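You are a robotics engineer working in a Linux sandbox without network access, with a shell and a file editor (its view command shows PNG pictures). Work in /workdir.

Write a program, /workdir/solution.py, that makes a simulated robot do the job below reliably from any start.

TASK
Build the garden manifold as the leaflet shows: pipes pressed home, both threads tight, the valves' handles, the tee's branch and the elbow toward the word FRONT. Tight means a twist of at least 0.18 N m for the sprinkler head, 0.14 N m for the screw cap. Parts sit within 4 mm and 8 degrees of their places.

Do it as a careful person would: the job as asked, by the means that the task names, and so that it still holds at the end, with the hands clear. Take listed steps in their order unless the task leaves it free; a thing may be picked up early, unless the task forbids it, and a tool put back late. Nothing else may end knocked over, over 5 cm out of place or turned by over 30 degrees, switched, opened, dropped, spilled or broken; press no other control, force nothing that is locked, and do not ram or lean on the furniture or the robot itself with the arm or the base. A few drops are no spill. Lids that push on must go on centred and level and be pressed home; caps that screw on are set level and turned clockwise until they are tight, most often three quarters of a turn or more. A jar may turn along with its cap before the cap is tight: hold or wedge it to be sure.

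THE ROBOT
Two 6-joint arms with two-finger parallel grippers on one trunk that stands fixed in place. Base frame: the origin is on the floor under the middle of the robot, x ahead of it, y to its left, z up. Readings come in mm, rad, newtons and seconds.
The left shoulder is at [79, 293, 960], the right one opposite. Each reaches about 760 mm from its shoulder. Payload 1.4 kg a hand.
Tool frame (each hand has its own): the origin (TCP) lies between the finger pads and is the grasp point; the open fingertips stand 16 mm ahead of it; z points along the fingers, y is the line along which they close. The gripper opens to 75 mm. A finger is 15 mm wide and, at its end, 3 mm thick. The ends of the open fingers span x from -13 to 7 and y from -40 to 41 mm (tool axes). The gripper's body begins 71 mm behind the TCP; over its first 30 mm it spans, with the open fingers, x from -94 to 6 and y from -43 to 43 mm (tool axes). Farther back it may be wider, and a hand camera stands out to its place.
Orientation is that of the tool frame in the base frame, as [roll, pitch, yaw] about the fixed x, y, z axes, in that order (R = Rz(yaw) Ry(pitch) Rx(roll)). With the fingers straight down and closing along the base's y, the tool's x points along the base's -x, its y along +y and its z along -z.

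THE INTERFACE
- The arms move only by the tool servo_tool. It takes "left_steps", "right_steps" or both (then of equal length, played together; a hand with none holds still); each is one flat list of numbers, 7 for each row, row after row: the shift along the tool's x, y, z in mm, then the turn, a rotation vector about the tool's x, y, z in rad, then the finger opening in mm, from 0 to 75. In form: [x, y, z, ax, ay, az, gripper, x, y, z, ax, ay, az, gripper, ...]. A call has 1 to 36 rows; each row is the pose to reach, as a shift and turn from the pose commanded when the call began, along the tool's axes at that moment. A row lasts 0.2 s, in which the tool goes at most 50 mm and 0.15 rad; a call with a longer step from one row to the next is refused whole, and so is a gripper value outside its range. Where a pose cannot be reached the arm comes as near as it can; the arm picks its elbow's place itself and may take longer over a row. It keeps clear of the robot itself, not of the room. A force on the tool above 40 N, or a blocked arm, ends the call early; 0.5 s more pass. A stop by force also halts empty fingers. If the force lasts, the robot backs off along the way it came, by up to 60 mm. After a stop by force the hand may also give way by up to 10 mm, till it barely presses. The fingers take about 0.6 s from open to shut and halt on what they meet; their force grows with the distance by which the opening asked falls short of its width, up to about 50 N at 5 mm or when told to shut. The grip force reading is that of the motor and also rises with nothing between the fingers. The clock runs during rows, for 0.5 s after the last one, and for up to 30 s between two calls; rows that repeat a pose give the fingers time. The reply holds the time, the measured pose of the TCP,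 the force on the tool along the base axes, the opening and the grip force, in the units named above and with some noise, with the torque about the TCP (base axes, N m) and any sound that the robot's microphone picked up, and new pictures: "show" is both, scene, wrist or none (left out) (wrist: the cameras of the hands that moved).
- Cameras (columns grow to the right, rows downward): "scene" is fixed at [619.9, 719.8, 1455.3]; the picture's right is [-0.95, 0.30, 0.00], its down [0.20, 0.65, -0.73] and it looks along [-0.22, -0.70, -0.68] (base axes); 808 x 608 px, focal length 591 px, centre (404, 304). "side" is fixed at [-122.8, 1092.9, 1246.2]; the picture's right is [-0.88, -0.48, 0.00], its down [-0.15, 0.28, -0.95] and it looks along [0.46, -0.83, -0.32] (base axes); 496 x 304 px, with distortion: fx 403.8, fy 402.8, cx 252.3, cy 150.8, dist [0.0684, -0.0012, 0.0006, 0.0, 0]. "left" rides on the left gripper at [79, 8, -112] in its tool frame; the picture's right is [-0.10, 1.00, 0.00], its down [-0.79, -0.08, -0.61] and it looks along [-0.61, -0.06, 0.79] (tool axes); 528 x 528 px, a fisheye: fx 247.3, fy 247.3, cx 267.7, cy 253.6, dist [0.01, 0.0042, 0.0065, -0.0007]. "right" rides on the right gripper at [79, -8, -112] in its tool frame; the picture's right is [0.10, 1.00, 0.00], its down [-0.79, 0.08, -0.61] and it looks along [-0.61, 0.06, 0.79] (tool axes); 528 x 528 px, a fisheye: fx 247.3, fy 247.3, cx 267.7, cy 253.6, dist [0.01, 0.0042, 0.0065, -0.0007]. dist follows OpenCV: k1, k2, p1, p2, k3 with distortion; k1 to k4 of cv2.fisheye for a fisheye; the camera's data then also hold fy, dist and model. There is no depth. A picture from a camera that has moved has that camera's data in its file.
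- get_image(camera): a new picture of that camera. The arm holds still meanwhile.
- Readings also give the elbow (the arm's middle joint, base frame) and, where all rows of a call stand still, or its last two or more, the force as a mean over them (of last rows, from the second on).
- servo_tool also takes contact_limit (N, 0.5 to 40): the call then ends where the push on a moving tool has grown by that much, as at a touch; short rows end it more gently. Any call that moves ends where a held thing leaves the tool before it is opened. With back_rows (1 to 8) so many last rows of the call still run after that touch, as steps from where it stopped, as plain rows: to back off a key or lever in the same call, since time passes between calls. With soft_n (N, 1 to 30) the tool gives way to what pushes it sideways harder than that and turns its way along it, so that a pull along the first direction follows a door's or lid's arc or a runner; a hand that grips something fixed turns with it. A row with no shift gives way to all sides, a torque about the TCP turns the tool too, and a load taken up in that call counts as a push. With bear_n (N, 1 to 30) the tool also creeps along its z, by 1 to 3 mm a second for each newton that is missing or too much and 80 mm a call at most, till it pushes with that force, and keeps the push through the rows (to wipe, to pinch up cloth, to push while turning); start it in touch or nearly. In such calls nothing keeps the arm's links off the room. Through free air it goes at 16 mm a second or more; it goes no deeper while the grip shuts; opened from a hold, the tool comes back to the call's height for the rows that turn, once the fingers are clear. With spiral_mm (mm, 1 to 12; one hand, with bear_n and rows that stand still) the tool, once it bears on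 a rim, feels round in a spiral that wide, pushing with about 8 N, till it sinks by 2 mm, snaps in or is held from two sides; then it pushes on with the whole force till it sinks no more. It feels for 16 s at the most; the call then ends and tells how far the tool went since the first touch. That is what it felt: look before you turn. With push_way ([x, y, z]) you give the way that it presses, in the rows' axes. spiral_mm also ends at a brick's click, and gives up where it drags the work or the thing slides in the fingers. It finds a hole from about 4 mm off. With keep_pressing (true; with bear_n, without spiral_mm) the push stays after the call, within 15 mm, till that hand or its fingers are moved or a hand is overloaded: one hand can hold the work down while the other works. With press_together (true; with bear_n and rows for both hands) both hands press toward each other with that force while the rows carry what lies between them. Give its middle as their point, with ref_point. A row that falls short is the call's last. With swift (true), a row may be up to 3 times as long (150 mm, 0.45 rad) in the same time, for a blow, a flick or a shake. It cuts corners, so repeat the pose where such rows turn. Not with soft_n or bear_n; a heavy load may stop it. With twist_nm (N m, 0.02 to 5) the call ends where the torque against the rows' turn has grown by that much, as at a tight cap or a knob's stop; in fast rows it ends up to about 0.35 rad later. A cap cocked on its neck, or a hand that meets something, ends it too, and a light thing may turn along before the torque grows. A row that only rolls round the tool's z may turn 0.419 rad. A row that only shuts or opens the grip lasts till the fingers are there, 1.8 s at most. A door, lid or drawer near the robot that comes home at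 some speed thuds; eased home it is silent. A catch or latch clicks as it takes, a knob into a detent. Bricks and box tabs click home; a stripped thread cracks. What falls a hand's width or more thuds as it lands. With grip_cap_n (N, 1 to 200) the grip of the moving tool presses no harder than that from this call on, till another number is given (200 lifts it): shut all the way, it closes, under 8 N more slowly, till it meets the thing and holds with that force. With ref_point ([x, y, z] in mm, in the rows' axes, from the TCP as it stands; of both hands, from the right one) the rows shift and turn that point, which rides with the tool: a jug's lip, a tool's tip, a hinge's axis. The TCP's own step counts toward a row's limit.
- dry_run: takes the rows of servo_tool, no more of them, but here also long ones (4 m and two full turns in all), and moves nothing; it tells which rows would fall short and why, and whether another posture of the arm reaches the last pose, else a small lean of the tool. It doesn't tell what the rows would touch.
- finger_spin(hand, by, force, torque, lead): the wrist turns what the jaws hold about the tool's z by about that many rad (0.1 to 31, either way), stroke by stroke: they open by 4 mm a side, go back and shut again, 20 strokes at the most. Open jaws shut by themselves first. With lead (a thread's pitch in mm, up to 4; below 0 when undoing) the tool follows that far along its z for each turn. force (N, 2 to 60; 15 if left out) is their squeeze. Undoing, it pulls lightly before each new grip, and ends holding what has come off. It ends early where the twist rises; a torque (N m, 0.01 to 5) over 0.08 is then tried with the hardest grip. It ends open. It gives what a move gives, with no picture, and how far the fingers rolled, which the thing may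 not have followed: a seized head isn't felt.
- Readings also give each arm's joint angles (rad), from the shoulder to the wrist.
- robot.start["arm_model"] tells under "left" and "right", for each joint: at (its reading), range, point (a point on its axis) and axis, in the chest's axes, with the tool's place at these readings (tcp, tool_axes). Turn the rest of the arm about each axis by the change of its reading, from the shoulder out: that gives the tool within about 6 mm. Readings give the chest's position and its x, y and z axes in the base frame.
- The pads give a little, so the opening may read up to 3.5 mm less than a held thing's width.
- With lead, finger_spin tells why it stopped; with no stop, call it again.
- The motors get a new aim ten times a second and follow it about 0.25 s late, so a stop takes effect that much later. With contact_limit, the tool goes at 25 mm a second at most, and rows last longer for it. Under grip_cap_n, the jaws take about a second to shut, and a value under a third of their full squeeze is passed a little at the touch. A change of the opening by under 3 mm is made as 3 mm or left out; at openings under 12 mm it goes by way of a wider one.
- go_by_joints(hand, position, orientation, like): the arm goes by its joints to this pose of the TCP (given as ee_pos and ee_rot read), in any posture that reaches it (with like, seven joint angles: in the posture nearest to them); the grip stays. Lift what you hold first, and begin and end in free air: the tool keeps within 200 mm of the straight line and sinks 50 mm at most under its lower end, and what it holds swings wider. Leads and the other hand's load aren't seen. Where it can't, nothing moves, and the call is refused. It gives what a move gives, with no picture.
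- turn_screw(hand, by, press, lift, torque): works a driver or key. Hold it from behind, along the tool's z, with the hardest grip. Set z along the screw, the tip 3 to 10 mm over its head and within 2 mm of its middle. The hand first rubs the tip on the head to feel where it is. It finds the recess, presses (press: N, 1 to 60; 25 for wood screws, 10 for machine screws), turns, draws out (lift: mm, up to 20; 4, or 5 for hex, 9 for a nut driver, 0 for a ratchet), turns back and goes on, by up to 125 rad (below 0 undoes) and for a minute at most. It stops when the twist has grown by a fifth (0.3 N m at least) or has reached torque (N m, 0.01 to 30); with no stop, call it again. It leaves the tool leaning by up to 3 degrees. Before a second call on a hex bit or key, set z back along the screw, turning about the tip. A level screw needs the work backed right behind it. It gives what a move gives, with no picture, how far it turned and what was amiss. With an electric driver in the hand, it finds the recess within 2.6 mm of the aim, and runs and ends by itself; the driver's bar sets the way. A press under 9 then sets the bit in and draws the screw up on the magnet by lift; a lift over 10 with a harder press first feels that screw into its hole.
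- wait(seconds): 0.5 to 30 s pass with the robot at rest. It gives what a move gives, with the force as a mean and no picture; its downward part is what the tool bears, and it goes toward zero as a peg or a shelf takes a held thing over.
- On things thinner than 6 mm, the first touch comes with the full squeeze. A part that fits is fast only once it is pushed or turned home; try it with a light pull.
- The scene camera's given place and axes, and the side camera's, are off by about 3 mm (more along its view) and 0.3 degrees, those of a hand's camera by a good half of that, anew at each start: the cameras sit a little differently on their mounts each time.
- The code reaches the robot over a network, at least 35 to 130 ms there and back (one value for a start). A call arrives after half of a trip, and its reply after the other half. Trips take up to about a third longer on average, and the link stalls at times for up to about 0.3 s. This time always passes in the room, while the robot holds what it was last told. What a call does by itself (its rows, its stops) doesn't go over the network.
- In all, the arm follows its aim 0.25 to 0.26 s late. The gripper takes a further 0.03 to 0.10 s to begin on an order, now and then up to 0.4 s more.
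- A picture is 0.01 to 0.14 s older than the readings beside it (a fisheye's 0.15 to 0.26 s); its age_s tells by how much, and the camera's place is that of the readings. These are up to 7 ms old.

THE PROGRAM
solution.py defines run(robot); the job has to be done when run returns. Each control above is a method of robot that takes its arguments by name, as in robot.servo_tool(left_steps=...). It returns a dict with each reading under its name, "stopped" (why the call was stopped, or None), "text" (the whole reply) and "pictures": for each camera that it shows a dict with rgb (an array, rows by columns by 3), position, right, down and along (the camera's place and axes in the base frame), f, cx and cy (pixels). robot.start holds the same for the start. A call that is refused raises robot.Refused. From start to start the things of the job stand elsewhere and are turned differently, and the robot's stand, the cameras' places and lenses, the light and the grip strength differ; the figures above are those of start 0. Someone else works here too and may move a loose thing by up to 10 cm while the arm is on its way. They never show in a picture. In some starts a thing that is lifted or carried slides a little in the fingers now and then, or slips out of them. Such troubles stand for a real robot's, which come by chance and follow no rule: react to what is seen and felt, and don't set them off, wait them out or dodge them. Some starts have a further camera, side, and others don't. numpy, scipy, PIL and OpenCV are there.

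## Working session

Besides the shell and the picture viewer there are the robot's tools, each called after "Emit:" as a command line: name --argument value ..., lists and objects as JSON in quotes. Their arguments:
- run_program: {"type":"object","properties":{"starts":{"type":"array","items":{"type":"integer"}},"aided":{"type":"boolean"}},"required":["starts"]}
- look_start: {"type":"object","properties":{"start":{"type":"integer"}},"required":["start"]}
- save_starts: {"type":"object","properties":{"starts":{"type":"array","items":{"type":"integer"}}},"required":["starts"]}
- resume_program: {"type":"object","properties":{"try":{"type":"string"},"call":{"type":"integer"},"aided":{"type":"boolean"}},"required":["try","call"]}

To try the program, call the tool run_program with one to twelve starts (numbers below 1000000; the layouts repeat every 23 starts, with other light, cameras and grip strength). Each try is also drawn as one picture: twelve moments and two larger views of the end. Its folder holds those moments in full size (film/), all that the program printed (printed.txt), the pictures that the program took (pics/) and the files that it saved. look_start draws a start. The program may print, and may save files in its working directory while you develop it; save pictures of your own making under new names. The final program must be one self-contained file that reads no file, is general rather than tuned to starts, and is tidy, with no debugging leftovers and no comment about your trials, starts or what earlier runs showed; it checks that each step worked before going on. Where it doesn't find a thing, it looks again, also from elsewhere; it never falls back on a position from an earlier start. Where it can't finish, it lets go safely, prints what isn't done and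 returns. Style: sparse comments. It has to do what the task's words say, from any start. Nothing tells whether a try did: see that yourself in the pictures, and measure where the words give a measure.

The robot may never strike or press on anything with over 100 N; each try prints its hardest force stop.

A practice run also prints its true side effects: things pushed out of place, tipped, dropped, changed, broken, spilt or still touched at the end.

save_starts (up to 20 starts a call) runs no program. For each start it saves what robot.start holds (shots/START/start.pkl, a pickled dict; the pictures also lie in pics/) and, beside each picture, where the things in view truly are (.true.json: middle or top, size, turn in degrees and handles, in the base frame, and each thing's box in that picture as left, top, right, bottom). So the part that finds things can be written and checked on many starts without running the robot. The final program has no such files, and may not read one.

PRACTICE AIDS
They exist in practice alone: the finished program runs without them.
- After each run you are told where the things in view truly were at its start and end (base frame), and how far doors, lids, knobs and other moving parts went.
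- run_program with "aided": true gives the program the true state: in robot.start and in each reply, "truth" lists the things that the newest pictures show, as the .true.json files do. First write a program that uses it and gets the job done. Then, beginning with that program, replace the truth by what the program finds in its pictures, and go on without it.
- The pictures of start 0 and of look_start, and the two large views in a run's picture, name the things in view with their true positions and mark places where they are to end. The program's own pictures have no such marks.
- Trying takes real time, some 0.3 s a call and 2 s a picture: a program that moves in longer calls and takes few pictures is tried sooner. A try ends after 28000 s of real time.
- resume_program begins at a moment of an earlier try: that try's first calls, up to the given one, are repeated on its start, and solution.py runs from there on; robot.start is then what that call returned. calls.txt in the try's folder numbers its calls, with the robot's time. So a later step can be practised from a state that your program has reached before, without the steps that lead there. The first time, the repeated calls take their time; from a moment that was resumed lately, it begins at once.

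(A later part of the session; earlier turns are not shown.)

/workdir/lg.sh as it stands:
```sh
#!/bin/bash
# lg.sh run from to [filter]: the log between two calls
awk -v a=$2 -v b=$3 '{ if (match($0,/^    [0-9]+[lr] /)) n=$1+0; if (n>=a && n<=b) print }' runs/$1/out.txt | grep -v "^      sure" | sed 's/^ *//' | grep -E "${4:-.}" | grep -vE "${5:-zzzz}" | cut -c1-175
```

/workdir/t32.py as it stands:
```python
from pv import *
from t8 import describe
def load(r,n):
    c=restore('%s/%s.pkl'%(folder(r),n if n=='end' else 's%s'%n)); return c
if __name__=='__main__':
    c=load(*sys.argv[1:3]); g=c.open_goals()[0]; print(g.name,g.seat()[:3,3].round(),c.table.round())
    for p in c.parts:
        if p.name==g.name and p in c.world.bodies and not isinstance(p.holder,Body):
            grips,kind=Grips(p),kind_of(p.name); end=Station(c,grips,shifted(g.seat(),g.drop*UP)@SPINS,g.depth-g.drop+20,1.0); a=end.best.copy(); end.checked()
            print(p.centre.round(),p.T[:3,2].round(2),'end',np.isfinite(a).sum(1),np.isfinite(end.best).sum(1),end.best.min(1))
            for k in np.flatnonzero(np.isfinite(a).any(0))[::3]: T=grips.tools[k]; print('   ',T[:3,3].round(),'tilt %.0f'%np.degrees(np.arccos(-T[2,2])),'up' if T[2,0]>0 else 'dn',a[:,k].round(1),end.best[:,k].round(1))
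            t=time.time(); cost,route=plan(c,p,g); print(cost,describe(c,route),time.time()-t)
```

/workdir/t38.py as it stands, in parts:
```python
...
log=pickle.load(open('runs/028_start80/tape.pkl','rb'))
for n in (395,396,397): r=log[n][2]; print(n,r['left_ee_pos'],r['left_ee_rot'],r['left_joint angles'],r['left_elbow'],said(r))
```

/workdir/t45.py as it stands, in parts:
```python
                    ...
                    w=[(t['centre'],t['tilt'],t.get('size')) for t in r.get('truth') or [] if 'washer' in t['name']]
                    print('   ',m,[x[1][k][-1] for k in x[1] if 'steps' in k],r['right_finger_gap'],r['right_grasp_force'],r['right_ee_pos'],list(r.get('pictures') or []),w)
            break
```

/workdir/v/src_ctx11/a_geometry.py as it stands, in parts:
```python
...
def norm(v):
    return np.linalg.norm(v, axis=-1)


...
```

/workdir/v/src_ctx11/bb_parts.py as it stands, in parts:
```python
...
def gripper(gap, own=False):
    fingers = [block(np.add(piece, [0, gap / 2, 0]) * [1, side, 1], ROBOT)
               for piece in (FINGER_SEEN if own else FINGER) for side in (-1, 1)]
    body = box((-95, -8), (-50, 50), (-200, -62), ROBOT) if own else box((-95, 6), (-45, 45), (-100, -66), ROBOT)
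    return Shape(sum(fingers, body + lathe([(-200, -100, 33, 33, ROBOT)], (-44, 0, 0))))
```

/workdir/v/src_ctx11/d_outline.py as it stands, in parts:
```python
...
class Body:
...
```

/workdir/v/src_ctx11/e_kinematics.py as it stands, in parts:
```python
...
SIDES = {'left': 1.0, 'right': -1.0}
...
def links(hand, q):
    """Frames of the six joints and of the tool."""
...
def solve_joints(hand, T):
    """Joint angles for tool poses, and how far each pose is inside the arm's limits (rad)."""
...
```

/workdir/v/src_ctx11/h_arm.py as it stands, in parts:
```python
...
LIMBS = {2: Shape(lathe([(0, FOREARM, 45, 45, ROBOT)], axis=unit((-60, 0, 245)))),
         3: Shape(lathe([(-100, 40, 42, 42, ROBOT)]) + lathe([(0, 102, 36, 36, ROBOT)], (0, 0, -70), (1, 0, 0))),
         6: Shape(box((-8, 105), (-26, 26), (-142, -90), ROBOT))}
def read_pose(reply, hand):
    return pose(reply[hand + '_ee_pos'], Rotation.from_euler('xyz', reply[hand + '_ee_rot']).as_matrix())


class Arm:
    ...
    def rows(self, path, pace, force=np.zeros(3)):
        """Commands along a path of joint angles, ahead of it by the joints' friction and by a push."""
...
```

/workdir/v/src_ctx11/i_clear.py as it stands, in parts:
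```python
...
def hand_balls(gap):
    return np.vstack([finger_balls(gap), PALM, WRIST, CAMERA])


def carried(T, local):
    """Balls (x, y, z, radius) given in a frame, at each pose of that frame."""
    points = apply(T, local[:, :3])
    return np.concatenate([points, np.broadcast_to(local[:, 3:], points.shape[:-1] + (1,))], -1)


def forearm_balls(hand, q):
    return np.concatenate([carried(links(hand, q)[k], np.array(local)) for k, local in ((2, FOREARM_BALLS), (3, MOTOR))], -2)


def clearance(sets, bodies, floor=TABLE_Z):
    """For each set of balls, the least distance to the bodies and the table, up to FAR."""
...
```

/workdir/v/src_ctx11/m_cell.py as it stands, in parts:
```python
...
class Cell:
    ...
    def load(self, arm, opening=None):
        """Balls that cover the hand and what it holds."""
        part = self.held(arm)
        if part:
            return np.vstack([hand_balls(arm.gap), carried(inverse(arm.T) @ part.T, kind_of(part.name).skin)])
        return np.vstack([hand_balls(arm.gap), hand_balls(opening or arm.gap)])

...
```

```bash
cd /workdir && ./lg.sh 029_start110 575 600 . "travel<try|park|find " | cut -c1-150; python - <<'E'
import pickle,re
for r,ns in (('029_start110',(581,582,583)),('029_start106',(812,813,814,815,816,817,818,819)),('029_start114',(621,622,623,624,625))):
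    L=pickle.load(open(f'runs/{r}/tape.pkl','rb'))
    for n in ns:
        t=L[n][2]['text']; h='left' if 'left_steps' in L[n][1] else 'right'
        print(r,n,h,len(L[n][1][h+'_steps'])//7,L[n][2][h+'_joint angles'],L[n][2][h+'_ee_pos'],' | '.join(l for l in t.split('\n') if not l.startswith(('left_','right_','clock','chest','truth','[','{',' ')))[:420])
E
cat src/e_kinematics.py
```

```text
575r _go2<close_in g46.9 F(1 1 -0) Tz-0.01 miss(-0.1 -0.4 -6.4) lean0.8 s42 T(-3.1 -0.4 1.1) t1 y-65.0 |30 T(0.4 -0.2 0.8) t0 y-91.0
576r pinch<grasp g30.7 F(1 0 -0) Tz0.02 miss(-0.1 -0.4 -6.4) lean0.8
577r pinch<grasp g30.7 F(0 1 -0) Tz0.01 miss(-0.1 -0.4 -6.4) lean0.8
578r touch<turn_part g30.7 F(-3 -2 4) Tz0.05 miss(-1.0 0.2 -9.0) lean1.0
579r touch<turn_part g30.7 F(-4 -4 5) Tz0.07 miss(-0.6 -0.0 -9.0) lean0.8
580r touch<turn_part g30.7 F(-3 -4 4) Tz0.01 miss(-0.3 -0.2 -8.7) lean0.6
>leave #580 t=1382 
581r touch<relax g30.7 F(-0 1 2) Tz-0.01 miss(0.2 -0.4 -7.0) lean1.0
582r let_go<leave g46.7 F(0 -2 0) Tz-0.04 miss(-0.1 0.0 -7.0) lean0.7
!!TROUBLE tighten 583 the right arm has fallen short
584l let_go<screw_tight g42.9 F(1 0 0) Tz0.01 miss(-0.1 0.0 -7.0) lean0.7 land(10 6 -36)
585l _go2<let_go g42.9 F(-3 -2 0) Tz-0.03 miss(-0.1 0.1 -7.1) lean1.1 s52 T(-3.2 -0.4 0.8) t0 y-125.0 |29 T(-0.7 -0.5 0.8) t0 y-91.0
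>recover #585 t=1388 
>find_header #585 t=1388 
>inspect #588 t=1406 
fitted sprinkler head True sure 42 miss (-0.1 -0.0 -7.5) askew 0.0  T(-3.0 -1.0 1.9) t0 y-149.0 |  T(-0.6 -1.2 1.0) t0 y-97.0
>screw_tight #590 t=1415 
>reach_for #590 t=1415 hold left tilt74
591l travel<reach_for g42.9 F(0 1 0) Tz0.03 miss(-0.7 0.1 -46.5) lean0.9 s56 T(-2.6 -1.0 0.9) t0 y-1.0 |56 T(-0.6 -1.2 1.0) t0 y-97.0
592l _go2<reach_for g42.9 F(2 1 -0) Tz0.01 miss(-0.7 0.1 -46.5) lean0.9 s45 T(-2.8 -0.9 0.8) t0 y-1.0 |45 T(-0.7 -1.2 0.9) t0 y-97.0
593l _go2<close_in g42.9 F(0 -0 -1) Tz0.01 miss(-0.7 0.2 -46.5) lean0.9 s50 T(-2.8 -0.9 0.7) t0 y-1.0 |50 T(-0.6 -1.3 0.9) t0 y-97.0
594l _go2<close_in g42.9 F(-1 -1 -0) Tz-0.02 miss(-0.7 0.2 -46.5) lean0.9 s48 T(-2.8 -1.0 0.7) t0 y-1.0 |48 T(-0.6 -1.4 0.9) t0 y-97.0
595l _go2<close_in g42.9 F(1 -0 1) Tz0.01 miss(-0.7 0.2 -46.5) lean0.9 s47 T(-2.8 -1.0 0.7) t0 y-1.0 |47 T(-0.6 -1.4 1.0) t0 y-97.0
596l pinch<screw_tight g25.8 F(-2 -1 1) Tz-0.02 miss(-0.7 0.2 -46.5) lean0.9
597l pinch<screw_tight g25.8 F(-1 -1 1) Tz-0.01 miss(-0.7 0.2 -46.5) lean0.9
>tighten #597 t=1444 worth 2.0 steps 7 sprinkler head R at(584 174 896) axis(0.0 0.0 1.0) tilt82 reach697 grip(-9 0 11) cost2.6 play16
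>reach_for #597 t=1444 
598r travel<reach_for g46.7 F(-0 -0 1) Tz-0.01 miss(0.3 -0.3 -7.4) lean1.6 s59 T(-2.4 -0.1 1.7) t1 y-150.0 |27 T(-0.7 -0.9 1.1) t0 y-97.0
599r _go2<reach_for g46.7 F(-2 -1 0) Tz0.01 miss(0.2 -0.3 -7.4) lean1.7 s41 T(-2.4 -0.2 1.7) t1 y-150.0 |34 T(-0.7 -0.8 1.1) t0 y-97.0
600r _go2<close_in g46.7 F(-2 -2 1) Tz0.01 miss(0.2 -0.3 -7.4) lean1.7 s30 T(-2.4 -0.3 1.7) t1 y-150.0 |22 T(-0.6 -0.8 1.1) t0 y-97.0
029_start110 581 right 2 [1.007, 1.22, 0.0, 0.665, 0.131, 2.576, 0.38] [525.0, 188.4, 919.1] right joints allow a turn about the tool's z of: [1.571, -0.175]
029_start110 582 right 1 [1.007, 1.222, 0.0, 0.661, 0.138, 2.576, 0.38] [524.8, 188.2, 918.3] right joints allow a turn about the tool's z of: [1.571, -0.175]
029_start110 583 right 2 [1.005, 1.223, 0.0, 0.648, 0.152, 2.567, 0.38] [525.1, 189.2, 920.6] right hand out of reach, approached as far as the arm can: row 1 (row 1: the arm would meet the other arm; short by 9.0 mm and 0.017 rad) | right joints allow a turn about the tool's z of: [1.571, 0.0]
029_start106 812 right 6 [0.949, 0.885, 0.0, 1.175, 0.106, 2.41, 0.48] [506.1, 134.0, 920.5] right joints allow a turn about the tool's z of: [1.571, -2.618]
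029_start106 813 right 10 [0.983, 1.199, 0.0, 0.511, 0.745, 2.63, 0.831] [506.0, 136.4, 920.3] right joints allow a turn about the tool's z of: [1.222, 0.0]
029_start106 814 right 2 [0.981, 1.199, 0.0, 0.506, 0.75, 2.63, 0.833] [506.6, 135.2, 921.1] right hand out of reach, approached as far as the arm can: row 1 (row 1: the arm would meet the other arm; short by 14.0 mm and 0.035 rad) | right joints allow a turn about the tool's z of: [1.222, 0.0]
029_start106 815 left 1 [-0.021, 1.031, 0.0, 1.401, 0.731, 0.244, 1.541] [512.0, 137.6, 876.7] left joints allow a turn about the tool's z of: [0.0, -0.524]
029_start106 816 left 9 [-0.086, 1.105, 0.0, 1.229, 1.115, 0.248, 1.264] [512.5, 166.4, 886.4] left joints allow a turn about the tool's z of: [0.349, -0.698]
029_start106 817 right 2 [0.983, 1.192, 0.0, 0.525, 0.735, 2.637, 0.831] [506.4, 135.3, 921.4] right joints allow a turn about the tool's z of: [1.222, 0.0]
029_start106 818 right 1 [0.983, 1.194, 0.0, 0.52, 0.738, 2.639, 0.833] [506.5, 135.1, 922.0] right hand out of reach, approached as far as the arm can: row 1 (row 1: the arm is stretched; short by 0.0 mm and 0.052 rad) | right joints allow a turn about the tool's z of: [1.222, 0.0]
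029_start106 819 right 6 [0.983, 1.194, 0.0, 0.52, 0.738, 2.639, 0.833] [506.5, 135.1, 922.0] right hand out of reach, approached as far as the arm can: row 1 (row 1: the arm would meet the other arm; short by 16.0 mm and 0.035 rad) | right joints allow a turn about the tool's z of: [1.222, 0.0]
029_start114 621 right 2 [1.077, 1.112, 0.0, 0.798, 0.309, 2.742, 0.707] [478.7, 177.6, 925.8] right joints allow a turn about the tool's z of: [1.222, -0.175]
029_start114 622 right 1 [1.077, 1.112, 0.0, 0.799, 0.305, 2.742, 0.705] [478.8, 177.8, 925.6] right joints allow a turn about the tool's z of: [1.222, -0.175]
029_start114 623 right 2 [1.077, 1.112, 0.0, 0.799, 0.305, 2.738, 0.705] [478.8, 178.3, 926.0] right hand out of reach, approached as far as the arm can: row 1 (row 1: the arm would meet the other arm; short by 17.0 mm and 0.035 rad) | right joints allow a turn about the tool's z of: [1.222, 0.0]
029_start114 624 left 1 [-0.113, 1.021, 0.0, 1.442, 0.894, 0.255, 1.447] [501.5, 177.1, 874.2] left joints allow a turn about the tool's z of: [0.0, -0.524]
029_start114 625 left 9 [-0.182, 1.063, 0.0, 1.286, 1.255, 0.255, 1.175] [502.0, 207.1, 898.1] left joints allow a turn about the tool's z of: [3.316, -0.873]


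# ---------------------------------------------------------------- the arms' geometry

SIDES = {'left': 1.0, 'right': -1.0}
JOINT_LOW = np.array([-2.5, -1.536, 0.30, -1.536, -1.536, -2.059])
JOINT_HIGH = np.array([2.5, 2.059, 3.054, 1.536, 1.536, 2.059])
UPPER_ARM, FOREARM, FOREARM_BEND = 264.0, np.hypot(245, 60), np.arctan2(60, 245)
JOINT_AXES = (2, 1, 1, 1, 0, 2)
FINGERS_DOWN = turn(1, np.pi)
WRIST_TO_TOOL = pose([-44, 0, -166.3]) @ FINGERS_DOWN


def shoulder(hand):
    return np.array([60.0, 300 * SIDES[hand], 960.0])


def links(hand, q):
    """Frames of the six joints and of the tool."""
    q = np.asarray(q, float) + [0, 0, 0, -np.pi, 0, 0]
    steps = (shoulder(hand), (20, 0, 0), (0, 0, UPPER_ARM), (-60, 0, 245), (0, 0, -74), (0, 0, 0))
    frames = [np.eye(4)]
    for k in range(6):
        frames.append(frames[-1] @ pose(steps[k]) @ turn(JOINT_AXES[k], q[..., k]))
    return frames[1:] + [frames[-1] @ WRIST_TO_TOOL]


def solve_joints(hand, T):
    """Joint angles for tool poses, and how far each pose is inside the arm's limits (rad)."""
    wrist = T @ inverse(WRIST_TO_TOOL)
    x, y, z = np.moveaxis(wrist[..., :3, 3] - shoulder(hand), -1, 0)
    bearing = np.arctan2(y, x)
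    M = turn(2, -bearing) @ wrist
    pitch = np.arctan2(M[..., 0, 2], M[..., 2, 2])
    r, z = np.hypot(x, y) - 20 + 74 * np.sin(pitch), z + 74 * np.cos(pitch)
    cos = (r * r + z * z - UPPER_ARM ** 2 - FOREARM ** 2) / (2 * UPPER_ARM * FOREARM)
    bend = np.arccos(np.clip(cos, -1, 1))
    lean = np.arctan2(r, z) - np.arctan2(FOREARM * np.sin(bend), UPPER_ARM + FOREARM * np.cos(bend))
    q = np.stack([bearing, lean, bend + FOREARM_BEND, pitch + np.pi - lean - bend - FOREARM_BEND,
                  np.arcsin(np.clip(-M[..., 1, 2], -1, 1)), np.arctan2(M[..., 1, 0], M[..., 1, 1])], -1)
    margin = np.minimum(q - JOINT_LOW, JOINT_HIGH - q).min(-1)
    return q, np.minimum(margin, np.where(cos < 1, bend - 0.2, 0.8 - cos))


def jacobian(hand, q):
    """Shift of the TCP and turn of the tool for each joint's turn."""
    frames = links(hand, q)
    axes = np.array([frame[:3, k] for frame, k in zip(frames, JOINT_AXES)])
    return np.c_[np.cross(axes, frames[6][:3, 3] - np.array(frames)[:6, :3, 3]), axes].T


def leaning(heading, tilt):
    """Tool pointing down, its fingers raised by tilt toward the heading."""
    return turn(2, heading) @ turn(1, -np.asarray(tilt)) @ FINGERS_DOWN
```

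```bash
cd /workdir && export OMP_NUM_THREADS=1 OPENBLAS_NUM_THREADS=1; cat > t46.py <<'E'
from t32 import *
import re
def bulk(hand,q,gap):
    fr=links(hand,q); return [Body('arm',s,fr[k]) for k,s in [*LIMBS.items(),(6,gripper(round(gap)))]]
for r in sorted(glob.glob('runs/02[7-9]_*')):
    L=pickle.load(open(r+'/tape.pkl','rb')); rows=[]
    for n in sorted(L):
        name,args,rep=L[n][:3]
        if not isinstance(rep,dict) or name=='start': continue
        h='left' if 'left_steps' in args else 'right'; o='right' if h=='left' else 'left'
        if norm(np.subtract(rep['left_ee_pos'],rep['right_ee_pos']))>400 and 'other arm' not in rep['text']: continue
        q={k:solve_joints(k,read_pose(rep,k))[0] for k in SIDES}
        B=bulk(o,q[o],rep[o+'_finger_gap']); T=links(h,q[h])[6]
        g=min(clearance(carried(T,hand_balls(rep[h+'_finger_gap'])),B,-np.inf),clearance(forearm_balls(h,q[h]),B,-np.inf))
        rows.append((g,n,h[0],'other arm' in rep['text']))
    print(r[5:],'met:',['%d%s %.0f'%(n,h,g) for g,n,h,m in rows if m],'| least ok:',['%d%s %.0f'%(n,h,g) for g,n,h,m in sorted(rows) if not m and g<24][:8])
E
python t46.py; grep -h ">tighten.*sprinkler\|hold " runs/02[7-9]*/out.txt | cut -c1-150
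```

```text
027_start46 met: ['793r -4', '829r -1'] | least ok: ['841r -0', '828r 1', '814r 2', '815r 6', '842r 6', '792r 13', '811r 20', '810r 20']
027_start51 met: [] | least ok: ['597l 2', '676l 2', '583l 3', '514l 3', '606l 3', '582l 3', '556l 3', '584l 3']
027_start54 met: [] | least ok: ['652l 15', '653l 17', '641r 18', '596r 18', '640r 18', '508r 19', '578r 19', '544r 19']
027_start60 met: [] | least ok: []
028_start69 met: [] | least ok: []
028_start72 met: [] | least ok: ['289l 19', '291l 19', '293l 20', '292l 20', '290l 20', '287l 21']
028_start74 met: ['1040r -1', '1041r -1', '1042r -1'] | least ok: ['898l -3', '834l -3', '771l -3', '792l -3', '729l -3', '685l -3', '859l -3', '781l -3']
028_start77 met: [] | least ok: ['736r 13', '707r 13', '746r 14', '678r 14', '877r 14', '766r 14', '550r 14', '610r 14']
028_start80 met: ['273l -4', '275l -5', '278l -0', '279l -1', '281l 1', '282l -1', '283l -4', '289l 1', '290l -1', '292l 0', '295l -2', '298l -2', '305l -3', '306l -4', '311l -3', '313l -2', '314l -5', '320l -1', '321l -2', '325l -4', '328l -4', '329l -4', '335l 1', '336l -1', '340l -1', '349l -0', '350l 0', '351l -3', '352l -3', '357l -0', '358l -1', '367l -5', '369l 1', '370l 1', '374l -4', '381l -1', '382l -1', '383l -3', '385l -1', '389l -2'] | least ok: ['326l -6', '310l -5', '365l -5', '274l -5', '299l -5', '296l -4', '343l -4', '356l -4']
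028_start83 met: [] | least ok: ['262l 24', '258l 24', '257l 24']
028_start85 met: [] | least ok: ['91l 23', '70r 23', '66r 23', '82r 24', '90r 24', '63r 24']
028_start89 met: [] | least ok: ['779r 1', '768r 2', '860r 2', '800r 2', '802r 2', '745r 2', '850r 2', '811r 2']
029_start100 met: [] | least ok: ['1039r 3', '1040l 6', '1036l 13', '722r 16', '601r 17', '497l 18', '495l 19', '1035r 21']
029_start103 met: ['721r -17'] | least ok: ['716r 13', '715r 17']
029_start106 met: ['814r 7', '819r 20', '820r 22', '821r 23', '822r 23', '823r 24', '824r 24', '825r 21', '826r 21'] | least ok: ['813r 8', '812r 16', '42r 19', '816l 19', '43r 19', '815l 20', '622l 20', '818r 20']
029_start108 met: [] | least ok: []
029_start110 met: ['583r 6'] | least ok: ['571r 3', '559r 5', '570r 6', '787r 6', '558r 7', '585l 7', '557r 7', '582r 8']
029_start112 met: ['442r 25'] | least ok: ['491r 9', '593r 12', '573r 15', '577r 16', '608r 16', '607r 16', '490r 18', '589r 18']
029_start114 met: ['623r 10'] | least ok: ['620r 8', '621r 10', '622r 11', '625l 16', '44l 17', '40r 18', '41r 20', '42r 20']
029_start92 met: [] | least ok: []
029_start95 met: [] | least ok: ['748r -4', '760r -4', '727r -4', '736r -4', '750r -4', '749r -4', '770r -3', '584r -3']
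029_start97 met: [] | least ok: ['62r 9', '63r 11', '64r 11', '60r 11', '50r 12', '46r 12', '45r 12', '42r 12']
  >reach_for #504 t=1276 hold right tilt75
  >tighten #509 t=1314 worth 2.8 steps 7 sprinkler head L at(432 -222 898) axis(0.0 -0.0 1.0) tilt59 reach635 grip(-8 0 14) cost1.5 play16
  >reach_for #484 t=1091 hold left tilt74
  >tighten #492 t=1114 worth 1.0 steps 4 sprinkler head R at(526 284 897) axis(0.0 -0.0 1.0) tilt82 reach738 grip(-9 0 15) cost2.5 play16
  >reach_for #664 t=1567 hold right tilt74
  >tighten #671 t=1611 worth 2.3 steps 7 sprinkler head L at(468 -215 897) axis(0.0 -0.0 1.0) tilt66 reach651 grip(-8 0 17) cost1.7 play16
  >reach_for #531 t=1288 hold left tilt74
  >tighten #538 t=1325 worth 0.9 steps 4 sprinkler head R at(526 283 896) axis(0.0 -0.0 1.0) tilt82 reach737 grip(-9 0 15) cost3.1 play16
  >reach_for #693 t=1631 hold left tilt74
  >tighten #700 t=1667 worth 2.7 steps 9 sprinkler head R at(505 181 896) axis(0.0 0.0 1.0) tilt74 reach647 grip(-9 0 12) cost2.0 play16
!!TROUBLE regrip 1115 no way to take hold of the blue valve
!!TROUBLE regrip 1122 no way to take hold of the blue valve
!!TROUBLE regrip 1129 no way to take hold of the blue valve
!!TROUBLE regrip 1136 no way to take hold of the blue valve
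!!TROUBLE regrip 1143 no way to take hold of the blue valve
!!TROUBLE regrip 1150 no way to take hold of the blue valve
!!TROUBLE regrip 1157 no way to take hold of the blue valve
!!TROUBLE regrip 1164 no way to take hold of the blue valve
!!TROUBLE regrip 1171 no way to take hold of the blue valve
!!TROUBLE regrip 1178 no way to take hold of the blue valve
!!TROUBLE regrip 1185 no way to take hold of the blue valve
!!TROUBLE regrip 1192 no way to take hold of the blue valve
Stopped: no way to take hold of the blue valve.
  >reach_for #793 t=1809 hold left tilt75
  >tighten #802 t=1854 worth 3.5 steps 10 sprinkler head R at(522 128 896) axis(0.0 0.0 1.0) tilt66 reach622 grip(-8 0 13) cost1.6 play16
  >reach_for #540 t=1281 hold left tilt60
  >tighten #546 t=1319 worth 2.3 steps 8 sprinkler head R at(542 186 897) axis(0.0 -0.0 1.0) tilt74 reach676 grip(-9 0 12) cost2.0 play16
  >reach_for #590 t=1415 hold left tilt74
  >tighten #597 t=1444 worth 2.0 steps 7 sprinkler head R at(584 174 896) axis(0.0 0.0 1.0) tilt82 reach697 grip(-9 0 11) cost2.6 play16
  >reach_for #602 t=1589 hold left tilt74
  >tighten #609 t=1626 worth 3.4 steps 10 sprinkler head R at(488 176 897) axis(0.0 0.0 1.0) tilt74 reach635 grip(-6 0 12) cost2.1 play16
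!!TROUBLE regrip 860 no way to take hold of the elbow
!!TROUBLE regrip 864 no way to take hold of the elbow
!!TROUBLE regrip 868 no way to take hold of the elbow
!!TROUBLE regrip 872 no way to take hold of the elbow
!!TROUBLE regrip 876 no way to take hold of the elbow
!!TROUBLE regrip 880 no way to take hold of the elbow
!!TROUBLE regrip 884 no way to take hold of the elbow
!!TROUBLE regrip 888 no way to take hold of the elbow
!!TROUBLE regrip 892 no way to take hold of the elbow
!!SKIPPED elbow 2 no way to take hold of the elbow
  >reach_for #564 t=1357 hold left tilt74
  >tighten #571 t=1393 worth 2.6 steps 8 sprinkler head R at(527 177 897) axis(0.0 -0.0 1.0) tilt74 reach661 grip(-6 0 12) cost2.2 play16
```

```bash
cd /workdir; ls; wc -l src/*; cat go.sh mk.sh lg.sh
```

```text
D.json
D1.json
armfit.py
calib.pkl
calib.py
calib1.pkl
cam.py
col1.py
col2.py
colours.npy
colours.pkl
dev.py
dv.py
dv2.py
e1.py
e2.py
e3.py
ed.py
exp_common.py
fric.npy
go.sh
harness.py
kin.py
leaf.py
lg.sh
mk.sh
models_dev.py
o1.txt
o2.txt
pics
pv.py
reg.pkl
reg.py
runs
sheet.py
shots
solution.py
src
start0
t1.py
t10.py
t11.py
t12.py
t13.py
t14.py
t15.py
t16.py
t17.py
t18.py
t19.py
t2.py
t20.py
t21.py
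t22.py
t23.py
t24.py
t25.py
t26.py
t27.py
t28.py
t29.py
t3.py
t30.py
t31.py
t32.py
t33.py
t34.py
t35.py
t36.py
t37.py
t38.py
t39.py
t4.py
t40.py
t41.py
t42.py
t43.py
t44.py
t45.py
t46.py
t5.py
t6.py
t7.py
t8.py
t9.py
tr.py
trace.py
v
x1.py
x10.py
x2.py
x3.py
x4.py
x5.py
x6.py
x7.py
x8.py
x9.py
x_common.py
x_fric.py
x_fric2.py
x_survey.py
zoom.py
    87 src/a_geometry.py
   147 src/b_shapes.py
    90 src/bb_parts.py
    65 src/c_camera.py
    80 src/cc_colour.py
    76 src/d_outline.py
    54 src/e_kinematics.py
    72 src/f_match.py
   133 src/g_world.py
   226 src/h_arm.py
    62 src/i_clear.py
    98 src/j_grips.py
   277 src/k_find.py
    65 src/l_paths.py
   247 src/m_cell.py
   178 src/n_routes.py
    50 src/o_joints.py
   181 src/p_hands.py
   270 src/q_fit.py
   167 src/r_job.py
  2625 total
#!/bin/bash
# go.sh [run call] [extra.py..]: traced solution.py, resumed if run and call are given
if [[ "$1" =~ ^[0-9] ]]; then echo "RESUME=('/workdir/runs/$1',$2)" > v/resume.py; shift 2; else echo "RESUME=()" > v/resume.py; fi
./mk.sh harness.py v/resume.py "$@" trace.py
#!/bin/bash
# mk.sh experiment.py : solution.py = src + experiment
cat src/*.py > solution.py; for f in "$@"; do echo >> solution.py; echo >> solution.py; cat $f >> solution.py; done
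python -c "import ast;ast.parse(open('solution.py').read())"
#!/bin/bash
# lg.sh run from to [filter]: the log between two calls
awk -v a=$2 -v b=$3 '{ if (match($0,/^    [0-9]+[lr] /)) n=$1+0; if (n>=a && n<=b) print }' runs/$1/out.txt | grep -v "^      sure" | sed 's/^ *//' | grep -E "${4:-.}" | grep -vE "${5:-zzzz}" | cut -c1-175
```

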